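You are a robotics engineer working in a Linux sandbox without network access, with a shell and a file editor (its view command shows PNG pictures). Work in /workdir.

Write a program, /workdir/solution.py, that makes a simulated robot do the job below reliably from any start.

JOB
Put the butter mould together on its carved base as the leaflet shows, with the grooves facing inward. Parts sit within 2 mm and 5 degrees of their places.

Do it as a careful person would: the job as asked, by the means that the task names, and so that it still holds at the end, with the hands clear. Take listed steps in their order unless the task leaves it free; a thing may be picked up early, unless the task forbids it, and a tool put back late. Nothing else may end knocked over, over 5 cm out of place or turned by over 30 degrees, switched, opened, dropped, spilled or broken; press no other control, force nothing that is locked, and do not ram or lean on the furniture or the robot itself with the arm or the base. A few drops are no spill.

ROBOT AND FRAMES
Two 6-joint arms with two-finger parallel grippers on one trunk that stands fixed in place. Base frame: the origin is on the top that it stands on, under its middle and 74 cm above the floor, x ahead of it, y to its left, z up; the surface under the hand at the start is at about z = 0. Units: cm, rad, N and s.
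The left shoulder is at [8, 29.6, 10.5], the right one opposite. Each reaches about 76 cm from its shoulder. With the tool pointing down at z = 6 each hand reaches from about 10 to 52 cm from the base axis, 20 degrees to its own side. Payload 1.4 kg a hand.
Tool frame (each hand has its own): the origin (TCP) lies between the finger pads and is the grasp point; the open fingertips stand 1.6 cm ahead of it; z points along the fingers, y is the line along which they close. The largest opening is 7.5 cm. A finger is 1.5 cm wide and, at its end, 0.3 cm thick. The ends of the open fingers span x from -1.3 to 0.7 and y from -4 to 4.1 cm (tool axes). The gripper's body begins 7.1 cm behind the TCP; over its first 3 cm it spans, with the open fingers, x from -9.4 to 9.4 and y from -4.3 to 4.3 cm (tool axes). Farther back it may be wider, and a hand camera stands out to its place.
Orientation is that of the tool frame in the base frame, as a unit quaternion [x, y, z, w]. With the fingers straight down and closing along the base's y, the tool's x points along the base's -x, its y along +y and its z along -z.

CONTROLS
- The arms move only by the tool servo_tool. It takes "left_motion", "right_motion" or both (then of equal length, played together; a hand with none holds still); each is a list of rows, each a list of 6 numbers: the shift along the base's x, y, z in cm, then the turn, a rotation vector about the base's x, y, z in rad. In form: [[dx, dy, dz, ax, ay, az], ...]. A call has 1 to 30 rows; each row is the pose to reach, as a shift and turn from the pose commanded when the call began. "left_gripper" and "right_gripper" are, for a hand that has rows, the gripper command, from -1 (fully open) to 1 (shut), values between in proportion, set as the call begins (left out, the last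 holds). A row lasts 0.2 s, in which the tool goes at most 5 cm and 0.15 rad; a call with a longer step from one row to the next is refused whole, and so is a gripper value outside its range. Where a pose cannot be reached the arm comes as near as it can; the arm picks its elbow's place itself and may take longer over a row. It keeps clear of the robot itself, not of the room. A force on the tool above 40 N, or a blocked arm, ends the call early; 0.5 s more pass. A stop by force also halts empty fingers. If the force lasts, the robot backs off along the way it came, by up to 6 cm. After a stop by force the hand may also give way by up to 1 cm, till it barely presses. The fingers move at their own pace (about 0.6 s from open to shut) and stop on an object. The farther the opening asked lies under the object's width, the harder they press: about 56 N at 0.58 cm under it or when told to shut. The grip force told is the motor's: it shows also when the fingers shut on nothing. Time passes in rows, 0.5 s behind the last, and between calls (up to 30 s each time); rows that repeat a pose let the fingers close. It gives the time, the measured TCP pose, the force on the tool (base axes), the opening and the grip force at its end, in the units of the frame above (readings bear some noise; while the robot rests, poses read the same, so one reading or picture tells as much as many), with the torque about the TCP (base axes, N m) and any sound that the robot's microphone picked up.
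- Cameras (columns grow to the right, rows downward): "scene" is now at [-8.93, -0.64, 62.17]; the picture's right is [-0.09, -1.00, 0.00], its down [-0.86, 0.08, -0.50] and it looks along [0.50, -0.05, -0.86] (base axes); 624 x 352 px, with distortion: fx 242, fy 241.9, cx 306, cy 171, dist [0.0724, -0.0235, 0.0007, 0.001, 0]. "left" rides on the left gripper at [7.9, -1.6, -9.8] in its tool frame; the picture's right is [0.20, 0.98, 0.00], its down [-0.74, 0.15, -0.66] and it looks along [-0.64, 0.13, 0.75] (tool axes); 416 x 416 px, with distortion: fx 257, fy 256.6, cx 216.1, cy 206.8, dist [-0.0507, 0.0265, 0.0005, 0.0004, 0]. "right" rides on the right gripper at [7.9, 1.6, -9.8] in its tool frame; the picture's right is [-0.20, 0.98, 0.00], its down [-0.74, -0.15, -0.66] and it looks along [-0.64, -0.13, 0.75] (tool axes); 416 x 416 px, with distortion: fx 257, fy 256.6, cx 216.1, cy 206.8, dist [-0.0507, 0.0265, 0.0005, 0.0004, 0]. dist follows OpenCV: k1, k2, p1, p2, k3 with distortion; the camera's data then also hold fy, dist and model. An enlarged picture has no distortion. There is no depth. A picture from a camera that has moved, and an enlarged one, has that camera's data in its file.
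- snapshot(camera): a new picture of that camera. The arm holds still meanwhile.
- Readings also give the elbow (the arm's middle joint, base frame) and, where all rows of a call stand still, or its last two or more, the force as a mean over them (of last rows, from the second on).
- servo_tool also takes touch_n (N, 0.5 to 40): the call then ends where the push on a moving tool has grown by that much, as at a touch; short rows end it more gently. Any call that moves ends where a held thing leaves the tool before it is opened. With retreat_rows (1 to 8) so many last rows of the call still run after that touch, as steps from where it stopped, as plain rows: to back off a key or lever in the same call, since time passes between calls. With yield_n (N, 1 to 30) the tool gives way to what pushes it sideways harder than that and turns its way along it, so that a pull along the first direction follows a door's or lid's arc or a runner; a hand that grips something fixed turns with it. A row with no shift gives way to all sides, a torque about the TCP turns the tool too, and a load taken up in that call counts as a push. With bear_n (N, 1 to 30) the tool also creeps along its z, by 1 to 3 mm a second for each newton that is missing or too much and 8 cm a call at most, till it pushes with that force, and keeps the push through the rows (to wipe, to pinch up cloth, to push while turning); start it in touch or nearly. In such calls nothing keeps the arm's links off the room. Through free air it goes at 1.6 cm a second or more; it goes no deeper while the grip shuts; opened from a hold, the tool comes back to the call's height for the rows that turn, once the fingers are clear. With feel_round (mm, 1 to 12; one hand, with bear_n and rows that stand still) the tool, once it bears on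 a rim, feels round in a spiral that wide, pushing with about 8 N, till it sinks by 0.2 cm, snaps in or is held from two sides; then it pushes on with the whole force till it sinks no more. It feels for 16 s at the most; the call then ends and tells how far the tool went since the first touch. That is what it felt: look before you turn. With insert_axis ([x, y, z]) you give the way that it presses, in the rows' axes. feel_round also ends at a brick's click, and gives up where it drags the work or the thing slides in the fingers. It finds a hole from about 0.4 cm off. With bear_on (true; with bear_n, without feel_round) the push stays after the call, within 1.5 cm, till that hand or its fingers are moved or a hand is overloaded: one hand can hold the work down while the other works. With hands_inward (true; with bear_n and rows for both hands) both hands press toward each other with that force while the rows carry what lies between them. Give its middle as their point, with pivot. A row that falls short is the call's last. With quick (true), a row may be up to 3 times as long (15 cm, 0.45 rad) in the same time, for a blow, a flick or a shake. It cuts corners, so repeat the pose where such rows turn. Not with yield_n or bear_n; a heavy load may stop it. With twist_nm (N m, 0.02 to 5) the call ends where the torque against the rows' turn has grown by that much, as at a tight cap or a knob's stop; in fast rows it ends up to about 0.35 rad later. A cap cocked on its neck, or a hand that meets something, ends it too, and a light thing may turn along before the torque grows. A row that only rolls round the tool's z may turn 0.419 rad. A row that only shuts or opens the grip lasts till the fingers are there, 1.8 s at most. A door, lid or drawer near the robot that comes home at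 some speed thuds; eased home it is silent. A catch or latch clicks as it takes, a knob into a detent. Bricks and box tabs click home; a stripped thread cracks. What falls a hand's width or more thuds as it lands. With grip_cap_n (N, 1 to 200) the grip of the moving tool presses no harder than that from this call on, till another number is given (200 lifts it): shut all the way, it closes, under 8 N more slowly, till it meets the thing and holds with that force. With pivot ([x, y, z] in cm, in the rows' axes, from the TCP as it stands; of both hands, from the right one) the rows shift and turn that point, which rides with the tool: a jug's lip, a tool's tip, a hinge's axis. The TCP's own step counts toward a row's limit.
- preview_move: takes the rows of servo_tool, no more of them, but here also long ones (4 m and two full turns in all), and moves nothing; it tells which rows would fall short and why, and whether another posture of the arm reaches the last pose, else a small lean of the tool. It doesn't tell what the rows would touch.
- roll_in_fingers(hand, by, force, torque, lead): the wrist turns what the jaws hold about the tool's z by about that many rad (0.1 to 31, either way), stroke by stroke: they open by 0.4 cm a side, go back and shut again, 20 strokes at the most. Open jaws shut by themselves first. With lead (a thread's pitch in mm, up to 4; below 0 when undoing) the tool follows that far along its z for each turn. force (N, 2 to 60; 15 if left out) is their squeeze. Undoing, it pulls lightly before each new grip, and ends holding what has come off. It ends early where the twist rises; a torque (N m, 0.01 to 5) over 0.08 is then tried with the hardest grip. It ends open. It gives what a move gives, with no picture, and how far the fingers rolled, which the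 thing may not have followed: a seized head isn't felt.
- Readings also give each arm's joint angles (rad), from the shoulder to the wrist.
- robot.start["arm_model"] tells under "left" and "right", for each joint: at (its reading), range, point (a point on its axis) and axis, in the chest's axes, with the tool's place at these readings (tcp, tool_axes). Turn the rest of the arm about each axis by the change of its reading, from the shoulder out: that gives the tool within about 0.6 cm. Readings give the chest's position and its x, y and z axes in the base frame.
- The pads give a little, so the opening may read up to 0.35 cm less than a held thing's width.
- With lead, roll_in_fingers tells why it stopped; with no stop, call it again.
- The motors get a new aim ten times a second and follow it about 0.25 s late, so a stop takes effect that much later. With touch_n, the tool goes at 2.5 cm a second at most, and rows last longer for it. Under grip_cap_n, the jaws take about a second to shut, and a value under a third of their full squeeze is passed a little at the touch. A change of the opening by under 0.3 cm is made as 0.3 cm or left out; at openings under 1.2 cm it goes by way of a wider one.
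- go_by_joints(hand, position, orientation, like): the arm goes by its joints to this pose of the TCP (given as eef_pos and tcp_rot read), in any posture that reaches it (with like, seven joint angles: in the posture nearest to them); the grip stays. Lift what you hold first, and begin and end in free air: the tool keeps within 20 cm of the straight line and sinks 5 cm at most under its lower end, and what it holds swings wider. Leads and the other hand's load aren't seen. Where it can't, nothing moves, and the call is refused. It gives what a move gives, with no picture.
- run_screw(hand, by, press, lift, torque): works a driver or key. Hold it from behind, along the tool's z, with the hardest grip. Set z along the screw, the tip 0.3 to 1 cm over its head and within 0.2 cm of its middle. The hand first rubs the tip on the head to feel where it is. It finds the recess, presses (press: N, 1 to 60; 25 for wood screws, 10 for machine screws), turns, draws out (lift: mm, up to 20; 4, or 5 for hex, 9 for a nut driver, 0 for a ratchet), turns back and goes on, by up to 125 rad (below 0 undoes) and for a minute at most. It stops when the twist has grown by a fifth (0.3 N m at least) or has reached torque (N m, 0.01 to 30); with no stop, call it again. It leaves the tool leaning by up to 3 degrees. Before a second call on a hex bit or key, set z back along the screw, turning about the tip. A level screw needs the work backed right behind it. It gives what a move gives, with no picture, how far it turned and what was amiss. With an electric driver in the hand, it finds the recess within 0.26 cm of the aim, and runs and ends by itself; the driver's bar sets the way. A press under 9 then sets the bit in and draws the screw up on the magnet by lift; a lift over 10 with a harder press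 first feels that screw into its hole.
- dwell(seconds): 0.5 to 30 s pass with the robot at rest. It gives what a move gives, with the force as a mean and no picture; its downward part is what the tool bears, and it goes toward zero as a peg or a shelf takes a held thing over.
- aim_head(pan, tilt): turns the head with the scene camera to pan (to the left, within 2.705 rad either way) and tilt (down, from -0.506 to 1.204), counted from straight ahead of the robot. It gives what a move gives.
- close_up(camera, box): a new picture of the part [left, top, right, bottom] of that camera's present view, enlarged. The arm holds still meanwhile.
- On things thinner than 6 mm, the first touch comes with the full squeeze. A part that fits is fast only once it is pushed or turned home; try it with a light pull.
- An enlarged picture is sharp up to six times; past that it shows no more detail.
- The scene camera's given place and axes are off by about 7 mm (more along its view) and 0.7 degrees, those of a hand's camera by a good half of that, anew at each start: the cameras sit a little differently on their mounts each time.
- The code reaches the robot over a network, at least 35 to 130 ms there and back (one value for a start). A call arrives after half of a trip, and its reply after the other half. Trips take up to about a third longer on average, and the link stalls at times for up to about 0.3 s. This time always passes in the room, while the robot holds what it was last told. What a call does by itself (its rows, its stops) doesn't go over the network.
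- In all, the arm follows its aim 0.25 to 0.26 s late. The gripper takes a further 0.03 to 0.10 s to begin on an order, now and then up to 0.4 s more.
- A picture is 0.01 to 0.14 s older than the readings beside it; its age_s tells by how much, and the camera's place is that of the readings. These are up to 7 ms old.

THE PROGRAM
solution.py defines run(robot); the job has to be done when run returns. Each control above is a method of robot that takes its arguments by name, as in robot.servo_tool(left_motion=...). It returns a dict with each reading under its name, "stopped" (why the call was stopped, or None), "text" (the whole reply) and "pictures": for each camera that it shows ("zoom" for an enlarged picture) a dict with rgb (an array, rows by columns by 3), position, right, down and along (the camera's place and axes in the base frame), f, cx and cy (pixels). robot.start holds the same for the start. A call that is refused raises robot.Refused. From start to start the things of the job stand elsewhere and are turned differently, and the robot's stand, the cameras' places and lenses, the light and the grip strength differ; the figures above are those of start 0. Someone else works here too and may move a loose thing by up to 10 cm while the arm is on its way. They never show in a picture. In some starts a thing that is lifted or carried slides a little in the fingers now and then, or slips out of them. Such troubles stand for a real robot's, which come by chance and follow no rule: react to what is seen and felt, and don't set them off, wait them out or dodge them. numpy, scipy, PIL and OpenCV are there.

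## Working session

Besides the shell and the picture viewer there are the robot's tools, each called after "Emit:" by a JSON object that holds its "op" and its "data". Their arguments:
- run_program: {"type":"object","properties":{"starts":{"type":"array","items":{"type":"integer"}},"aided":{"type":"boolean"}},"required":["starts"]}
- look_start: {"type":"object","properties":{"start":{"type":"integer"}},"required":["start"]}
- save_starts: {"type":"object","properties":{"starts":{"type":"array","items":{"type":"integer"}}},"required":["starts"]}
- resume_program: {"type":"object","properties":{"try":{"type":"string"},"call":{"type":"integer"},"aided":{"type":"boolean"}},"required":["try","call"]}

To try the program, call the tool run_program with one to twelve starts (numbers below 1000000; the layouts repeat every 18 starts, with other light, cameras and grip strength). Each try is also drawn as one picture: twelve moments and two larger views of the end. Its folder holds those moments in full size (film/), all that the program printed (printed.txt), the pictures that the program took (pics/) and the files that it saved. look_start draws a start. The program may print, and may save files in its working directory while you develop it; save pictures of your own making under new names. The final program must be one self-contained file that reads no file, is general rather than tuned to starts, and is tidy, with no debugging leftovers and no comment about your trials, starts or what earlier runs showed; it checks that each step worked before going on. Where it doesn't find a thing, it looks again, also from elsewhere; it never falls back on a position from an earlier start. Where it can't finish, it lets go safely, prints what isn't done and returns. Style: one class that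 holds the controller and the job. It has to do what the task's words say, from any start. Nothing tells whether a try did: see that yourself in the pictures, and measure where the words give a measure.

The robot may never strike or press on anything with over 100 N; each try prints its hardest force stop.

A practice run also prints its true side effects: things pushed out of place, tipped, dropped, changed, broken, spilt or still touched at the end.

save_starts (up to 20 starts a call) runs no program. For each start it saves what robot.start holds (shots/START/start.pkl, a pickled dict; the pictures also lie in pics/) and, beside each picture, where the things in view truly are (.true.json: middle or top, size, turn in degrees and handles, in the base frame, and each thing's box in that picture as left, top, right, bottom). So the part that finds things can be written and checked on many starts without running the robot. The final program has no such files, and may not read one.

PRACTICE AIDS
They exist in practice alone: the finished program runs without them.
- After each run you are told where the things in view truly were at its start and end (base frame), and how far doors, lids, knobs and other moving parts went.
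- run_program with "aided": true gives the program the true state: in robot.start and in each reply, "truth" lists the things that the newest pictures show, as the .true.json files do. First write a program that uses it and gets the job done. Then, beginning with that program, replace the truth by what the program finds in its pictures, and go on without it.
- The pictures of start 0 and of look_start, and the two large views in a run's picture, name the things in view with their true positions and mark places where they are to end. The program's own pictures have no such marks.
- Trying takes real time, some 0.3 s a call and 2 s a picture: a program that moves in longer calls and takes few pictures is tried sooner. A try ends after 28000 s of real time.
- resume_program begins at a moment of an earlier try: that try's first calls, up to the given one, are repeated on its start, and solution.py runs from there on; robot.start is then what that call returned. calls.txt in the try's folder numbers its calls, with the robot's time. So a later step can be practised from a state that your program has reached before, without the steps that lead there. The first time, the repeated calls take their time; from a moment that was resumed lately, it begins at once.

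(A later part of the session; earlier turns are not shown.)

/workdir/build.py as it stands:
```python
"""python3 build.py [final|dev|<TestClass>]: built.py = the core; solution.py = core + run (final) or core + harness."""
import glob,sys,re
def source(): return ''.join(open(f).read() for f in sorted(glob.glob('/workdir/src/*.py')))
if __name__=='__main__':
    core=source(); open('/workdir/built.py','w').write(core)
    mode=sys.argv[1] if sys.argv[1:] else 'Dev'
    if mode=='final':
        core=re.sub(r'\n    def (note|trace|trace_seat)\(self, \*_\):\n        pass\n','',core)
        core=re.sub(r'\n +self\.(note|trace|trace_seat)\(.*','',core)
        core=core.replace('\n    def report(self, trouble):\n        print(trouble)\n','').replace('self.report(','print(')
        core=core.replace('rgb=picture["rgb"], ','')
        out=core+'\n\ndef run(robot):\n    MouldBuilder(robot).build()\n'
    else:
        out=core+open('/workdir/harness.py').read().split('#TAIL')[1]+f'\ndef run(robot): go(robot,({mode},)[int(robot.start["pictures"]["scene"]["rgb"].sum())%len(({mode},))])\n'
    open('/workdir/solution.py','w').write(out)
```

```bash
cd /workdir && python3 build.py final && wc solution.py && awk 'length>120' solution.py | head && grep -n -i -E "note\(|trace|report\(|debug|trial|start [0-9]|layout|open\(|pickle|imwrite|truth" solution.py | head -40; python3 -m pyflakes solution.py 2>&1 | head; grep -n "^class \|^def " solution.py
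```

```text
  2014  12509 103293 solution.py
483:def refind(views, things, part, trials, spread, about, reaches=(9, 5, 3, 2)):
484:    """Fits the part alone from each trial pose, and leaves it where it meets the most edges. Gives its support."""
486:    for trial in trials:
487:        part.pose = trial
488:        bond = link(part, None, trial, spread, about, trial[:3, :3])
1609:        blur = np.sqrt(np.trace(spread[:3, :3]) / 15 ** 2 + np.trace(spread[3:, 3:]))
1648:        trials = [hand.pose @ pose((x, 0, z)) @ swing(PAD, Y * angle) @ part.in_hand
1650:        share = refind(views, self.parts, part, trials, np.repeat([0.4, 0.1], 3), carry(inverse(part.in_hand), PAD))[1]
1710:        trials = [lifted(place @ swing(middle, axis * angle), rise) for rise in (0, 0.4) for angle in (0, 0.35, -0.35)]
1712:        for tried in (trials[:1], trials):
python3.13: No module named pyflakes
21:def turn(vector):
25:def turn_of(rotation):
29:def pose(place=(0, 0, 0), rotation=None):
37:def flat_pose(x, y, z, yaw):
41:def swing(point, vector):
46:def inverse(frame):
50:def carry(frame, points):
54:def nudge(frame, step):
59:def gap(goal, frame):
64:def blend(first, second, share):
68:def lifted(frame, height):
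72:def lever(arm):
79:def norm(v):
83:def unit(v):
89:def mirrored(boxes, axis):
97:def creases(boxes):
117:def corners(box):
121:def shape(boxes, posts=()):
132:def block(frame, *boxes):
153:def ramp(value, low, high):
157:def camera_pose(picture):
162:def chroma(rgb, blur):
167:def table_tint(rgb, tint):
178:def make_view(picture, carrier, mount, tint):
195:def eye(view):
199:def project(view, points, frame=None):
214:def sight_lines(view, pixels):
222:def ground_point(view, pixels, height):
227:def in_frame(view, pixels, margin=0):
231:def silhouette(view, things, scale=1.0):
243:def veil(view, things, only=False):
257:def cast(origin, lines, things, shrink=0.0):
288:def edges_from(origin, thing):
300:def outline(view, things, spacing, only=None):
340:def find_edges(marks, reach):
375:def link(child, parent, expected, spread, about=(0, 0, 0), axes=None):
388:def link_terms(links, slots):
407:def edge_terms(marks, things, slots, slack):
434:def turn_to_match(view, things, held, limit):
449:def fit(views, things, links, reaches, spacing=7):
467:def support(result, things, views=None):
478:def doubted(result, thing, least_share, views=None):
483:def refind(views, things, part, trials, spread, about, reaches=(9, 5, 3, 2)):
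516:def chain(root, angles):
529:def posture(root, tools):
548:def leeway(angles):
554:def balls(solid, margin):
566:def finger_balls(opening):
581:def hand_balls(opening):
585:def box_distance(points, boxes):
590:def clearance(frames, spheres, things, floor=-np.inf):
610:def own_room(angles, spheres):
626:def map_layers(view, robot):
640:def cell_place(cells):
644:def disc(radius):
649:def table_outline(layers):
659:def find_walls(layers, rim):
674:def find_leaflet(layers, inside):
706:def vertices(kind):
710:def middle_of(part):
714:def on_table(kind, rotation, place):
720:def new_part(kind, frame):
726:def loaded_base(riders):
732:def levelled(frame, rest):
737:def table_link(part, shift, angle, rise=0.02):
741:def wood_left(view, known):
747:def mismatch(view, part, known):
757:def groove_shades(view, side, known):
772:def patches(view, mask, least_area):
787:def guesses(view, patch, kind, solid, rest, known):
815:def spot(view, patch, sought, known):
843:def finger_outline(opening):
854:def hand_shape(opening):
859:def true_mount(picture, mount, opening):
913:def opening_for(width):
917:def sunk(frames, thin, half):
926:def grips_of(kind):
951:def present_grip(part):
955:def backed_off(tools, distance):
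963:def alike(kind, frame):
968:def nearest(kind, seat, frame):
972:def misfit(kind, frame, seat):
992:class MouldBuilder:
2013:def run(robot):
```

```bash
cd /workdir && cat > tmp/unused.py <<'E'
import ast,re,collections
src=open('solution.py').read()
t=ast.parse(src)
names=collections.Counter()
for n in ast.walk(t):
    if isinstance(n,ast.Name) and isinstance(n.ctx,ast.Load): names[n.id]+=1
    if isinstance(n,ast.Attribute) and isinstance(n.ctx,ast.Load): names['.'+n.attr]+=1
for n in t.body:
    if isinstance(n,(ast.FunctionDef,ast.ClassDef)) and not names[n.name] and n.name!='run': print('unused def',n.name)
    if isinstance(n,ast.Assign):
        for x in ast.walk(n):
            if isinstance(x,ast.Name) and isinstance(x.ctx,ast.Store) and not names[x.id]: print('unused const',x.id)
    if isinstance(n,(ast.Import,ast.ImportFrom)):
        for a in n.names:
            if not names[(a.asname or a.name).split('.')[0]]: print('unused import',a.name)
    if isinstance(n,ast.ClassDef):
        for m in n.body:
            if isinstance(m,ast.FunctionDef) and not names['.'+m.name] and m.name!='__init__': print('unused method',m.name)
for n in ast.walk(t):
    if isinstance(n,ast.Attribute) and isinstance(n.ctx,ast.Store) and not names['.'+n.attr]: print('attr never read',n.attr,n.lineno)
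    if isinstance(n,ast.FunctionDef):
        st={x.id for x in ast.walk(n) if isinstance(x,ast.Name) and isinstance(x.ctx,ast.Store)}
        ld={x.id for x in ast.walk(n) if isinstance(x,ast.Name) and isinstance(x.ctx,ast.Load)}
        args={a.arg for a in n.args.args}
        for u in (st|args)-ld-{'_','self'}: print('unused local',n.name,u)
E
python3 tmp/unused.py; sed -n 1,160p solution.py
```

```text
"""Assembles the butter mould in the leaflet's order: sides, end boards, ties, plunger.

Lengths are in cm, angles in rad, poses are 4 x 4 matrices. The parts are found by fitting
their known shapes to the pictures, and the same fit tells where each hand truly is.
"""
import itertools
from types import SimpleNamespace as Record

import cv2
import numpy as np
from scipy.optimize import least_squares
from scipy.sparse.csgraph import dijkstra
from scipy.spatial.transform import Rotation

DEG = np.pi / 180
X, Y, Z = np.eye(3)


# ---------------------------------------------------------------- poses

def turn(vector):
    return cv2.Rodrigues(np.asarray(vector, float))[0]


def turn_of(rotation):
    return Rotation.from_matrix(rotation).as_rotvec()


def pose(place=(0, 0, 0), rotation=None):
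    out = np.eye(4)
    out[:3, 3] = place
    if rotation is not None:
        out[:3, :3] = rotation
    return out


def flat_pose(x, y, z, yaw):
    return pose((x, y, z), turn(Z * yaw))


def swing(point, vector):
    """The motion that turns by the rotation vector about the point."""
    return pose(point, turn(vector)) @ pose(-np.asarray(point, float))


def inverse(frame):
    return np.linalg.inv(frame)


def carry(frame, points):
    return np.asarray(points, float) @ frame[:3, :3].T + frame[:3, 3]


def nudge(frame, step):
    """The frame, shifted by step[:3] and turned about its own origin by step[3:], in base axes."""
    return pose(frame[:3, 3] + step[:3], turn(step[3:]) @ frame[:3, :3])


def gap(goal, frame):
    """The step that nudges frame onto goal."""
    return np.r_[goal[:3, 3] - frame[:3, 3], turn_of(goal[:3, :3] @ frame[:3, :3].T)]


def blend(first, second, share):
    return nudge(first, gap(second, first) * share)


def lifted(frame, height):
    return pose(Z * height) @ frame


def lever(arm):
    """The matrix that turns a step of a body into the step of its point at that offset."""
    out = np.eye(6)
    out[:3, 3:] = np.cross(arm, np.eye(3))
    return out


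def norm(v):
    return float(np.linalg.norm(v))


def unit(v):
    return v / (np.linalg.norm(v, axis=-1, keepdims=True) + 1e-12)


# ---------------------------------------------------------------- shapes

def mirrored(boxes, axis):
    """The boxes (x0, x1, y0, y1, z0, z1) together with their mirror images along the axis."""
    flipped = [list(box) for box in boxes]
    for box in flipped:
        box[2 * axis:2 * axis + 2] = -box[2 * axis + 1], -box[2 * axis]
    return boxes + flipped


def creases(boxes):
    """The straight edges of a union of boxes, as pairs of end points."""
    cuts = [np.unique(boxes[:, :, axis].round(4)) for axis in range(3)]
    middles = np.stack(np.meshgrid(*[(c[1:] + c[:-1]) / 2 for c in cuts], indexing="ij"), -1)[..., None, :]
    filled = np.pad(((middles > boxes[:, 0]) & (middles < boxes[:, 1])).all(-1).any(-1), 1)
    edges = []
    for a, b, c in ((0, 1, 2), (1, 2, 0), (2, 0, 1)):
        cells = filled.transpose(a, b, c).astype(int)
        code = cells[:, :-1, :-1] + 2 * cells[:, 1:, :-1] + 4 * cells[:, :-1, 1:] + 8 * cells[:, 1:, 1:]
        code[np.isin(code, (3, 5, 10, 12, 15))] = 0
        for j, k in zip(*np.nonzero(code.any(0))):
            ends = np.flatnonzero(np.diff(code[:, j, k]))
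            for i0, i1 in zip(ends, ends[1:]):
                if code[i0 + 1, j, k]:
                    edge = np.zeros((2, 3))
                    edge[:, a], edge[:, b], edge[:, c] = (cuts[a][i0], cuts[a][i1]), cuts[b][j], cuts[c][k]
                    edges.append(edge)
    return np.array(edges)


def corners(box):
    return np.array(list(itertools.product(*box.T)))


def shape(boxes, posts=()):
    """A solid of boxes and upright round posts (radius, z0, z1)."""
    sharp = np.array(boxes, float).reshape(-1, 3, 2).transpose(0, 2, 1)
    solid = np.array(list(sharp) + [[(-r, -r, z0), (r, r, z1)] for r, z0, z1 in posts])
    ring = np.array([turn(Z * a) @ X for a in np.arange(10) * np.pi / 5])
    hulls = [corners(box) for box in sharp]
    hulls += [np.r_[ring * r + Z * z0, ring * r + Z * z1] for r, z0, z1 in posts]
    bounds = np.array([solid[:, 0].min(0), solid[:, 1].max(0)])
    return Record(boxes=solid, sharp=len(sharp), edges=creases(sharp), hulls=hulls, bounds=bounds)


def block(frame, *boxes):
    return Record(pose=frame, shape=shape(boxes))


SHAPES = {
    "base": shape([(-9.8, 9.8, -6.4, 6.4, 0, 1.4), (-9.8, 9.8, -2.92, 2.92, 0, 2.2)]
                  + mirrored([(-9.8, 9.8, 4.48, 6.4, 0, 2.2)], 1) + mirrored([(8.08, 9.8, -6.4, 6.4, 0, 2.2)], 0)),
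    "side": shape([(-8, 8, -0.7, 0.18, 0, 5.8), (-6.8, 6.8, -0.7, 0.18, 0, 6.2), (-5.32, 5.32, -0.7, 0.7, 0, 6.2)]
                  + mirrored([(6.28, 6.8, -0.7, 0.7, 0, 6.2), (6.28, 8, -0.7, 0.7, 0, 5.8)], 0)),
    "board": shape([(-0.4, 0.4, -3.45, 3.45, 0, 5.4)]),
    "tie": shape([(-0.55, 0.55, -4.85, 4.85, 1.55, 2.6)] + mirrored([(-0.55, 0.55, 4.46, 4.85, 0, 2.6)], 1)),
    "plunger": shape([(-5.32, 5.32, -2.92, 2.92, 0, 1.25)], [(0.9, 1.25, 5.6), (1.5, 5.6, 8.4)]),
}


# ---------------------------------------------------------------- pictures

GAMMA = 2.2
TABLE_TINT = np.array([-0.02, 0.3])


def ramp(value, low, high):
    return np.clip((value - low) / (high - low), 0, 1)


def camera_pose(picture):
    axes = np.array([picture["right"], picture["down"], picture["along"]]).T
    return pose(picture["position"], Rotation.from_matrix(axes).as_matrix())
```

```bash
cd /workdir && sed -n 985,1400p solution.py
```

```text
HEADROOM = 8.5
REGRIP = 7.0
ROUNDS = 30
FIRST_DOUBT = np.diag(np.repeat([1.2, 0.02, 0.03], [3, 3, 6]) ** 2)
SHAKE = np.array([0.012, 0.012, -0.012, 0.02, -0.02, 0.02])


class MouldBuilder:
    """Drives both arms and the cameras, and does the job. A step that fails raises RuntimeError."""

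    def __init__(self, robot):
        self.robot, self.readings = robot, robot.start
        self.troubles = (RuntimeError, ValueError, IndexError, robot.Refused)
        self.chance = np.random.default_rng(1)
        self.arms = [self.new_arm(name) for name in SHOULDERS]
        self.head = Record(pose=np.eye(4), tint=TABLE_TINT, aim=robot.start["head pan, tilt"], wide=None)
        self.parts, self.riders, self.room, self.failed_grips, self.setbacks = [], [], [], [], []
        self.base_moves = 0
        self.table = self.bare = self.inland = self.first_place = self.last_grip = None

    # ------------------------------------------------------------ arms

    def new_arm(self, name):
        """root and bias correct the readings to where the arm truly is; doubt is their covariance."""
        home, aim, picture = pose(SHOULDERS[name]), self.read_pose(name), self.readings["pictures"][name]
        arm = Record(name=name, home=home, aim=aim, root=home, bias=np.zeros(6), load=None, opening=FULL_OPENING,
                     doubt=FIRST_DOUBT, sag=np.zeros(6), lost=False, stopped=None, tint=TABLE_TINT,
                     looked_from=posture(home, aim), mount=inverse(aim) @ camera_pose(picture), mount_fit=0)
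        self.calibrate(arm, picture)
        return arm

    def calibrate(self, arm, picture):
        mount, share = true_mount(picture, arm.mount, self.width(arm))
        if share > max(arm.mount_fit, 0.4):
            arm.mount, arm.mount_fit = mount, share

    def read_pose(self, name):
        return pose(self.readings[f"{name}_eef_pos"], Rotation.from_quat(self.readings[f"{name}_tcp_rot"]).as_matrix())

    def width(self, arm):
        return self.readings[f"{arm.name}_gripper_width"]

    def angles(self, arm):
        return posture(arm.home, self.read_pose(arm.name))

    def frames(self, arm, angles=None):
        return chain(arm.root, (self.angles(arm) if angles is None else angles) + arm.bias)

    def tool(self, arm):
        return self.frames(arm)[6]

    def angles_for(self, arm, tools):
        return posture(arm.root, tools) - arm.bias

    def body(self, arm):
        frames = self.frames(arm)
        return [Record(pose=frames[6], shape=PAWS)] + [Record(pose=frames[k], shape=s) for k, s in LIMBS.items()]

    def feet(self):
        return [Record(pose=arm.root, shape=FOOT) for arm in self.arms]

    def fixtures(self):
        return POLE + self.feet()

    def obstacles(self, arm, without=None):
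        return self.room + POLE + [part for part in self.parts if part is not without and part is not arm.load]

    def room_for(self, arm, angles, spheres, things, floor=0.0):
        """The free distance between the things and the arm in each posture. The spheres ride with the tool."""
        frames = self.frames(arm, angles)
        free = [clearance(frames[:, k], LIMB_BALLS[k], things) for k in (1, 2, 3)]
        return np.min(free + [clearance(frames[:, 6], spheres, things + self.feet(), floor)], 0)

    def room_now(self, arm, angles, floor=0.0):
        spheres = hand_balls(arm.opening if arm.load is None else self.width(arm))
        if arm.load is not None:
            load = balls(arm.load.shape, 0.1)
            spheres = np.r_[spheres, np.c_[carry(arm.load.in_hand, load[:, :3]), load[:, 3]]]
        things = self.obstacles(arm) + [piece for other in self.arms if other is not arm for piece in self.body(other)]
        return np.minimum(self.room_for(arm, angles, spheres, things, floor), own_room(angles, spheres))

    # ------------------------------------------------------------ moving

    def command(self, arm, tools, **options):
        """Plays the read-frame poses as rows, and notes whether they all ran."""
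        rows = [gap(tool, arm.aim).round(5).tolist() for tool in tools]
        reply = self.readings = self.robot.servo_tool(**{f"{arm.name}_motion": rows}, **options)
        arm.stopped = reply["stopped"] or next((reply[key] for key in reply if "out of reach" in key), None)
        arm.aim = self.read_pose(arm.name) if arm.stopped else tools[-1]
        if arm.load is not None:
            arm.load.pose = self.tool(arm) @ arm.load.in_hand
            if self.width(arm) < arm.load.width - 0.55:
                self.forget(arm.load)
                kind, arm.load = arm.load.kind, None
                raise RuntimeError(f"the {kind} slipped out of the fingers")

    def drive(self, arm, goal, pace=3.5):
        """Moves the joints straight to the posture, by at most pace cm a row. It eases out, the more if stretched."""
        arm.sag = np.zeros(6)
        path = np.linspace(posture(arm.home, arm.aim), goal, 30)
        tools = chain(arm.home, path)[:, 6]
        steps = np.array([gap(b, a) for a, b in zip(tools, tools[1:])])
        effort = np.maximum(np.linalg.norm(steps[:, :3], axis=1), np.linalg.norm(steps[:, 3:], axis=1) * 26)
        done = np.r_[0, np.cumsum(effort + 1e-9)] / pace
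        count = int(1.6 * done[-1] + np.interp(goal[2], (STRETCHED, 0), (10, 3)))
        marks = np.sin(np.linspace(0, np.pi / 2, count + 1)[1:]) ** 2 * done[-1]
        rows = np.stack([np.interp(marks, done, column) for column in path.T], -1)
        for part in np.array_split(chain(arm.home, rows)[:, 6], -(-len(rows) // 20)):
            self.command(arm, part)
            if arm.stopped:
                raise RuntimeError(f"the {arm.name} arm was stopped: {arm.stopped}")

    def route(self, arm, goal, margin, floor):
        """Postures that lead to the goal in straight joint moves that keep the margin, where the ends allow it."""
        ends = np.array([self.angles(arm), goal])
        allowed = self.room_now(arm, ends, floor) - 0.15

        def passable(first, second):
            line = np.linspace(first, second, int(norm((second - first) * SWEEP) / 1.5) + 2)
            away = np.linalg.norm((line[:, None] - ends) * SWEEP, axis=2)
            needed = np.minimum((allowed + 0.15 * np.maximum(away - 12, 0)).min(1), margin)
            return (self.room_now(arm, line, floor) >= needed).all()

        if passable(*ends):
            return [goal]
        shares = self.chance.uniform(-0.3, 1.3, (400, 1)).clip(0, 1)
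        scatter = self.chance.normal((0, -0.5, 0.1, 0, 0, 0), (0.4, 0.6, 0.6, 0.4, 0.3, 0.4), (400, 6))
        nodes = ends[0] + (ends[1] - ends[0]) * shares + scatter * self.chance.uniform(0.05, 1, (400, 1))
        nodes = nodes[leeway(nodes) > 0.04]
        nodes = np.r_[ends, nodes[self.room_now(arm, nodes, floor) > min(allowed.min() + 1, margin)][:150]]
        lengths = np.linalg.norm((nodes[:, None] - nodes) * SWEEP, axis=2) + 3
        lengths[0, 1] = lengths[1, 0] = 0
        checked = set()
        for _ in range(600):
            onward = dijkstra(lengths, indices=1, return_predecessors=True)[1]
            if onward[0] < 0:
                break
            path = [0]
            while path[-1] != 1:
                path.append(onward[path[-1]])
            for a, b in zip(path, path[1:]):
                if (a, b) not in checked and not passable(nodes[a], nodes[b]):
                    lengths[a, b] = lengths[b, a] = 0
                    break
                checked.add((a, b))
            else:
                return nodes[path[1:]]
        raise RuntimeError(f"no free way for the {arm.name} arm")

    def travel(self, arm, goal, margin=2.0, floor=HEADROOM, pace=3.5):
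        if not leeway(goal) >= 0:
            raise RuntimeError(f"out of the {arm.name} arm's reach")
        for stop in self.route(arm, goal, margin, floor):
            self.drive(arm, stop, pace)

    def raised(self, arm, tool, subject=None):
        """A posture close above the tool pose, over everything on the table and with the subject in view."""
        outward = unit((tool[:3, 3] - arm.root[:3, 3]) * (1, 1, 0))
        moves = np.array(list(itertools.product(np.arange(0, 19, 1.5), (0, 3, 7, 12), np.arange(-0.27, 0.9, 0.09))))
        tools = np.array([nudge(tool, np.r_[Z * up - outward * back, np.cross(outward, Z) * tilt])
                          for up, back, tilt in moves])
        angles = self.angles_for(arm, tools)
        usable = leeway(angles) > 0.005
        if not usable.any():
            raise RuntimeError(f"the {arm.name} arm cannot rise")
        angles = angles[usable]
        costs = np.abs(moves[usable]) @ (0.3, 0.7, 10) + 100 * np.maximum(0.05 - leeway(angles), 0)
        if subject is not None:
            box = np.c_[corners(subject.shape.bounds), np.ones(8)].T
            points = (inverse(tools[usable] @ arm.mount) @ subject.pose)[:, :3] @ box
            costs += 30 * ramp(np.abs(points[:, :2]).max(1) / np.maximum(points[:, 2], 1), 0.6, 0.9).mean(1)
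        return angles[np.argmin(costs - 10 * np.minimum(self.room_now(arm, angles, HEADROOM), 2.2))]

    def rise(self, arm):
        if self.room_now(arm, self.angles(arm)[None], HEADROOM)[0] < 1.5:
            self.travel(arm, self.raised(arm, self.tool(arm)), 1.0, 0.0, 2.0)

    def edge_away(self, arm):
        """Frees an arm that has been stopped, by the short move that gains the most room."""
        now = self.angles(arm)
        steps = 2.5 * unit(self.chance.normal(size=(60, 6))) / SWEEP
        steps = steps[leeway(now + steps) >= min(leeway(now), 0.01)]
        room = sum(self.room_now(arm, now + share * steps) for share in (0.3, 0.6, 1))
        self.drive(arm, now + steps[room.argmax()], 1.0)

    def park(self, arm, azimuth=PARKED):
        goal = FOLDED + np.eye(6)[0] * azimuth * np.sign(arm.home[1, 3])
        if norm(self.angles(arm) - goal) > 0.1:
            self.rise(arm)
            self.travel(arm, goal)

    def set_opening(self, arm, opening):
        self.command(arm, [arm.aim], **{f"{arm.name}_gripper": float(np.clip(1 - 2 * opening / FULL_OPENING, -1, 1))})
        arm.opening = opening

    # ------------------------------------------------------------ the scene camera

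    def scene_view(self, picture):
        self.head.tint = table_tint(picture["rgb"], self.head.tint)
        return veil(make_view(picture, self.head, camera_pose(picture), self.head.tint), self.robot_blocks())

    def turn_head(self, pan):
        """A wide view, with the head turned by pan from where it looks at the work."""
        aim = np.add(self.head.aim, (pan, 0))
        if norm(aim - self.readings["head pan, tilt"]) > 0.02:
            self.readings = self.robot.aim_head(pan=float(aim[0]), tilt=float(aim[1]))
        picture = self.robot.snapshot(camera="scene")["pictures"]["scene"]
        if self.head.wide is not None:
            motion = camera_pose(picture) @ inverse(self.head.wide.mount)
            self.head.pose = motion @ self.head.pose @ inverse(motion)
        self.head.wide = self.scene_view(picture)
        return self.head.wide

    def head_link(self):
        return link(self.head, None, self.head.pose, (0.5, 0.5, 0.5, 0.01, 0.01, 0.01), self.head.wide.mount[:3, 3])

    def zoom_box(self, box, power):
        """The box of the wide view, widened to the picture's proportions and enlarged by power at most."""
        size = self.head.wide.size
        span = size * np.clip(((box[2:] - box[:2] + 10) / size).max(), 1 / power, 1)
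        corner = np.clip((box[:2] + box[2:] - span) / 2, 0, size - span)
        return np.r_[corner, corner + span].astype(int)

    def zoom(self, box):
        return self.scene_view(self.robot.close_up(camera="scene", box=box.tolist())["pictures"]["zoom"])

    def robot_blocks(self):
        return self.fixtures() + [piece for arm in self.arms for piece in self.body(arm)]

    def standing(self):
        return [part for part in self.parts if part.in_hand is None]

    def map_room(self):
        """Finds the table, the walls and the leaflet."""
        views = [self.turn_head(pan) for pan in (0.6, -0.6, 0)]
        layers = np.any([map_layers(view, self.robot_blocks()) for view in views], 0)
        layers[..., 1:] &= ~layers[..., :1]
        rim = table_outline(layers)
        self.table = cv2.fillConvexPoly(np.zeros(layers.shape[:2], np.uint8), rim, 1)
        self.room = find_walls(layers, rim) + find_leaflet(layers, self.table)
        self.bare = cv2.morphologyEx(layers[..., 0].astype(np.uint8), cv2.MORPH_CLOSE, disc(2))
        self.inland = cv2.distanceTransform(self.table, cv2.DIST_L2, 3) * CELL
        self.bare &= self.inland > 6

    def on_the_table(self, view):
        """Where the view looks at the table within the arms' reach, and not at the leaflet."""
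        places = ground_point(view, np.dstack(np.meshgrid(*map(np.arange, view.size))), 2)
        cells = ((places[..., :2] - MAP_CORNER) / CELL).astype(np.float32)
        inside = cv2.remap(self.table, cells[..., 0], cells[..., 1], cv2.INTER_NEAREST) > 0
        near = np.min([np.linalg.norm(places - arm.home[:3, 3], axis=-1) for arm in self.arms], 0) < 82
        faces = [block(thing.pose, (-21, 21, 0, 1, 0.5, 30)) for thing in self.room if thing.pose[2, 2] < 0.99]
        loads = [block(arm.load.pose, (arm.load.shape.bounds.T + (-2, 2)).ravel()) for arm in self.arms if arm.load]
        return inside & near & (silhouette(view, faces + loads) == 0)

    def missing(self):
        return [kind for kind, count in COUNTS.items() if sum(part.kind == kind for part in self.parts) < count]

    def close_views(self, wide):
        """Enlarged views of all the wood and brass that the wide view shows on the table."""
        tinted = (wide.red + 0.25 * wide.yellow > 0.17) & (wide.yellow > 0) & self.on_the_table(wide)
        boxes = []
        for patch in sorted(patches(wide, tinted, 4), key=lambda patch: -norm(patch.box[2:] - patch.box[:2])):
            if not any((box[:2] < patch.box[:2] - 4).all() and (box[2:] > patch.box[2:] + 4).all() for box in boxes):
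                boxes.append(self.zoom_box(patch.box, 3.5))
        return [self.zoom(box) for box in boxes]

    def identify(self, views):
        """Adds the parts that the views show and that aren't known yet."""
        found, sought = [], {kind: SHAPES[kind] for kind in self.missing()}
        if self.riders:
            sought["base"] = loaded_base(self.riders)
        for view in views:
            region, tried = self.on_the_table(view), []
            for _ in range(8):
                fresh = [patch for patch in patches(view, wood_left(view, self.parts + found) & region, 5)
                         if in_frame(view, patch.box.reshape(2, 2), 1).all()
                         and not any(norm(patch.box - box) < 8 for box in tried)]
                if not fresh:
                    break
                tried.append(fresh[0].box)
                part = spot(view, fresh[0], sought, self.parts + found)
                found += [part] if part else []
        for part in sorted(found, key=lambda part: (part.kind != "base", -part.share)):
            if part.kind in self.missing():
                part.shape = SHAPES[part.kind]
                self.parts.append(part)
            while part.kind == "base" and self.riders:
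                self.parts.append(self.riders.pop())
                self.parts[-1].pose = part.pose @ self.parts[-1].rest

    def search_seats(self, views):
        """Adds a missing part that has fallen into its seat."""
        kind = self.next_kind()
        for seat in self.free_seats(kind) if kind in self.missing() and self.named("base") else ():
            part = new_part(kind, seat)
            part.on_base, part.seat = True, seat
            self.parts.append(part)
            seen, share = self.measure_seat(part, views)
            if seen > 25 and share > 0.8:
                return self.check_seat(part, views)
            self.forget(part)

    def refit(self, views, reaches):
        parts = self.standing()
        result = fit(views, parts, [self.head_link()] + [self.part_link(part) for part in parts], reaches, 4)
        self.accept()
        return result

    def gone(self, wide):
        """The parts in whose places the wide view shows the table."""
        table = np.hypot(wide.red, wide.yellow) < 0.11
        masks = [(part, silhouette(wide, [part]) > 0) for part in self.standing()]
        return [part for part, mask in masks
                if (table & mask).sum() > (0.25 if part.kind == "base" else 0.55) * mask.sum()]

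    def watch(self):
        for part in self.gone(self.turn_head(0)):
            raise RuntimeError(f"a {part.kind} has been moved")

    def forget_moved(self, wide, views):
        """Forgets the parts that the pictures don't show in their places.

        It takes more to doubt a part that a hand's camera has clearly shown in its seat.
        """
        for part in sorted(self.gone(wide), key=lambda part: part.kind != "base"):
            self.forget(part)
        result = self.refit(views, (6, 4, 3, 2))
        for part in self.standing():
            if part.seat is None and doubted(result, part, 0.55):
                self.forget(part)
        for part in [part for part in self.parts if part.seat is not None]:
            unclear = doubted(result, part, CLEAN_FIT[part.kind] - 0.2 * part.proofs)
            if unclear or misfit(part.kind, part.rest, part.seat) > 1 + 0.2 * part.proofs:
                self.check_seat(part, views)

    def forget(self, part):
        """Drops what is known of a part's place. Parts that are seated on a forgotten base are kept as its riders."""
        if part.kind == "base":
            self.riders += [other for other in self.parts if other.seat is not None]
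            self.parts = [other for other in self.parts if not other.on_base]
        self.parts = [other for other in self.parts if other is not part]

    def survey(self):
        """Clears the view and finds all the parts. While one is missing, the head turns and the arms move aside."""
        for arm in self.arms:
            if self.table is None:
                self.drive(arm, FOLDED + np.eye(6)[0] * self.angles(arm)[0])
        for arm in self.arms:
            self.park(arm)
            if arm.lost:
                arm.root, arm.bias, arm.doubt, arm.lost = arm.home, np.zeros(6), FIRST_DOUBT, False
        if self.table is None:
            self.map_room()
        for pan, azimuth in ((0, PARKED), (0.5, PARKED), (-0.5, PARKED), (0, 1.3), (0.5, -0.2), (-0.5, -0.2)):
            for arm in self.arms:
                self.park(arm, azimuth)
            wide = self.turn_head(pan)
            views = self.close_views(wide)
            self.forget_moved(wide, views)
            self.identify(views)
            self.refit(views, (3, 2, 2))
            self.check_grooves(views)
            self.search_seats(views)
            if not self.missing():
                break
        else:
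            self.riders = self.riders[:-1]
            raise RuntimeError("cannot find: " + ", ".join(self.missing()))
        for arm in self.arms:
            self.park(arm)
        if pan:
            self.turn_head(0)
        if self.first_place is None:
            self.first_place = self.base().pose

    # ------------------------------------------------------------ planning

    def named(self, kind):
        return [part for part in self.parts if part.kind == kind]

    def base(self):
        return self.named("base")[0]

    def effort(self, arm, stations, margin):
        """What it costs to pass through these sets of tool poses.

        It is more near the joints' limits, when slanted, and where the hand's camera looks past the table.
        """
        free = leeway(self.angles_for(arm, np.array(stations))).min(0)
        height, camera_height = stations[0][..., 2, 3], (stations[0] @ arm.mount)[..., 2, 3]
        costs = 60 * np.maximum(0.25 - free, 0) ** 2 + 200 * np.maximum(margin - free, 0)
        costs += 2 * (1 + stations[0][..., 2, 2])
        return np.where(free > 0.005, costs + np.maximum(1.5 * height - camera_height - 1.5, 0), np.inf)

    def access(self, arm, tools, openings, lift, without, margin):
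        """What it costs to stand in each tool pose, to back off from it and to rise from it by lift.

        The fingers must be free. The safety margin round the hand's body and the arm may be used up, at a price.
        """
        stations = [tools, backed_off(tools, HOVER), lifted(tools, lift)]
        costs, things = self.effort(arm, stations, margin), self.obstacles(arm, without)
        for opening, station in itertools.product(np.unique(openings), stations):
            chosen = np.flatnonzero(np.isfinite(costs) & (openings == opening))
            if len(chosen):
                angles = self.angles_for(arm, station[chosen])
                fingers = clearance(station[chosen], finger_balls(opening), things + self.feet(), 0)
                body, own = self.room_for(arm, angles, LIMB_BALLS[6], things), own_room(angles, hand_balls(opening))
                price = 0.5 * np.maximum(1 - np.min([fingers, body, own], 0), 0)
                price += 8 * np.maximum(-body, 0) + 3 * np.maximum(-own, 0)
                usable = (fingers > (-0.2 if arm.load else 0)) & (body > -0.8) & (own > -1.5)
                costs[chosen] += np.where(usable, price, np.inf)
        return costs

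    def ways_to_take(self, arm, part, margin):
        """For each grip, the best tool pose and opening. Closing askew on a thin part turns it into line.
```

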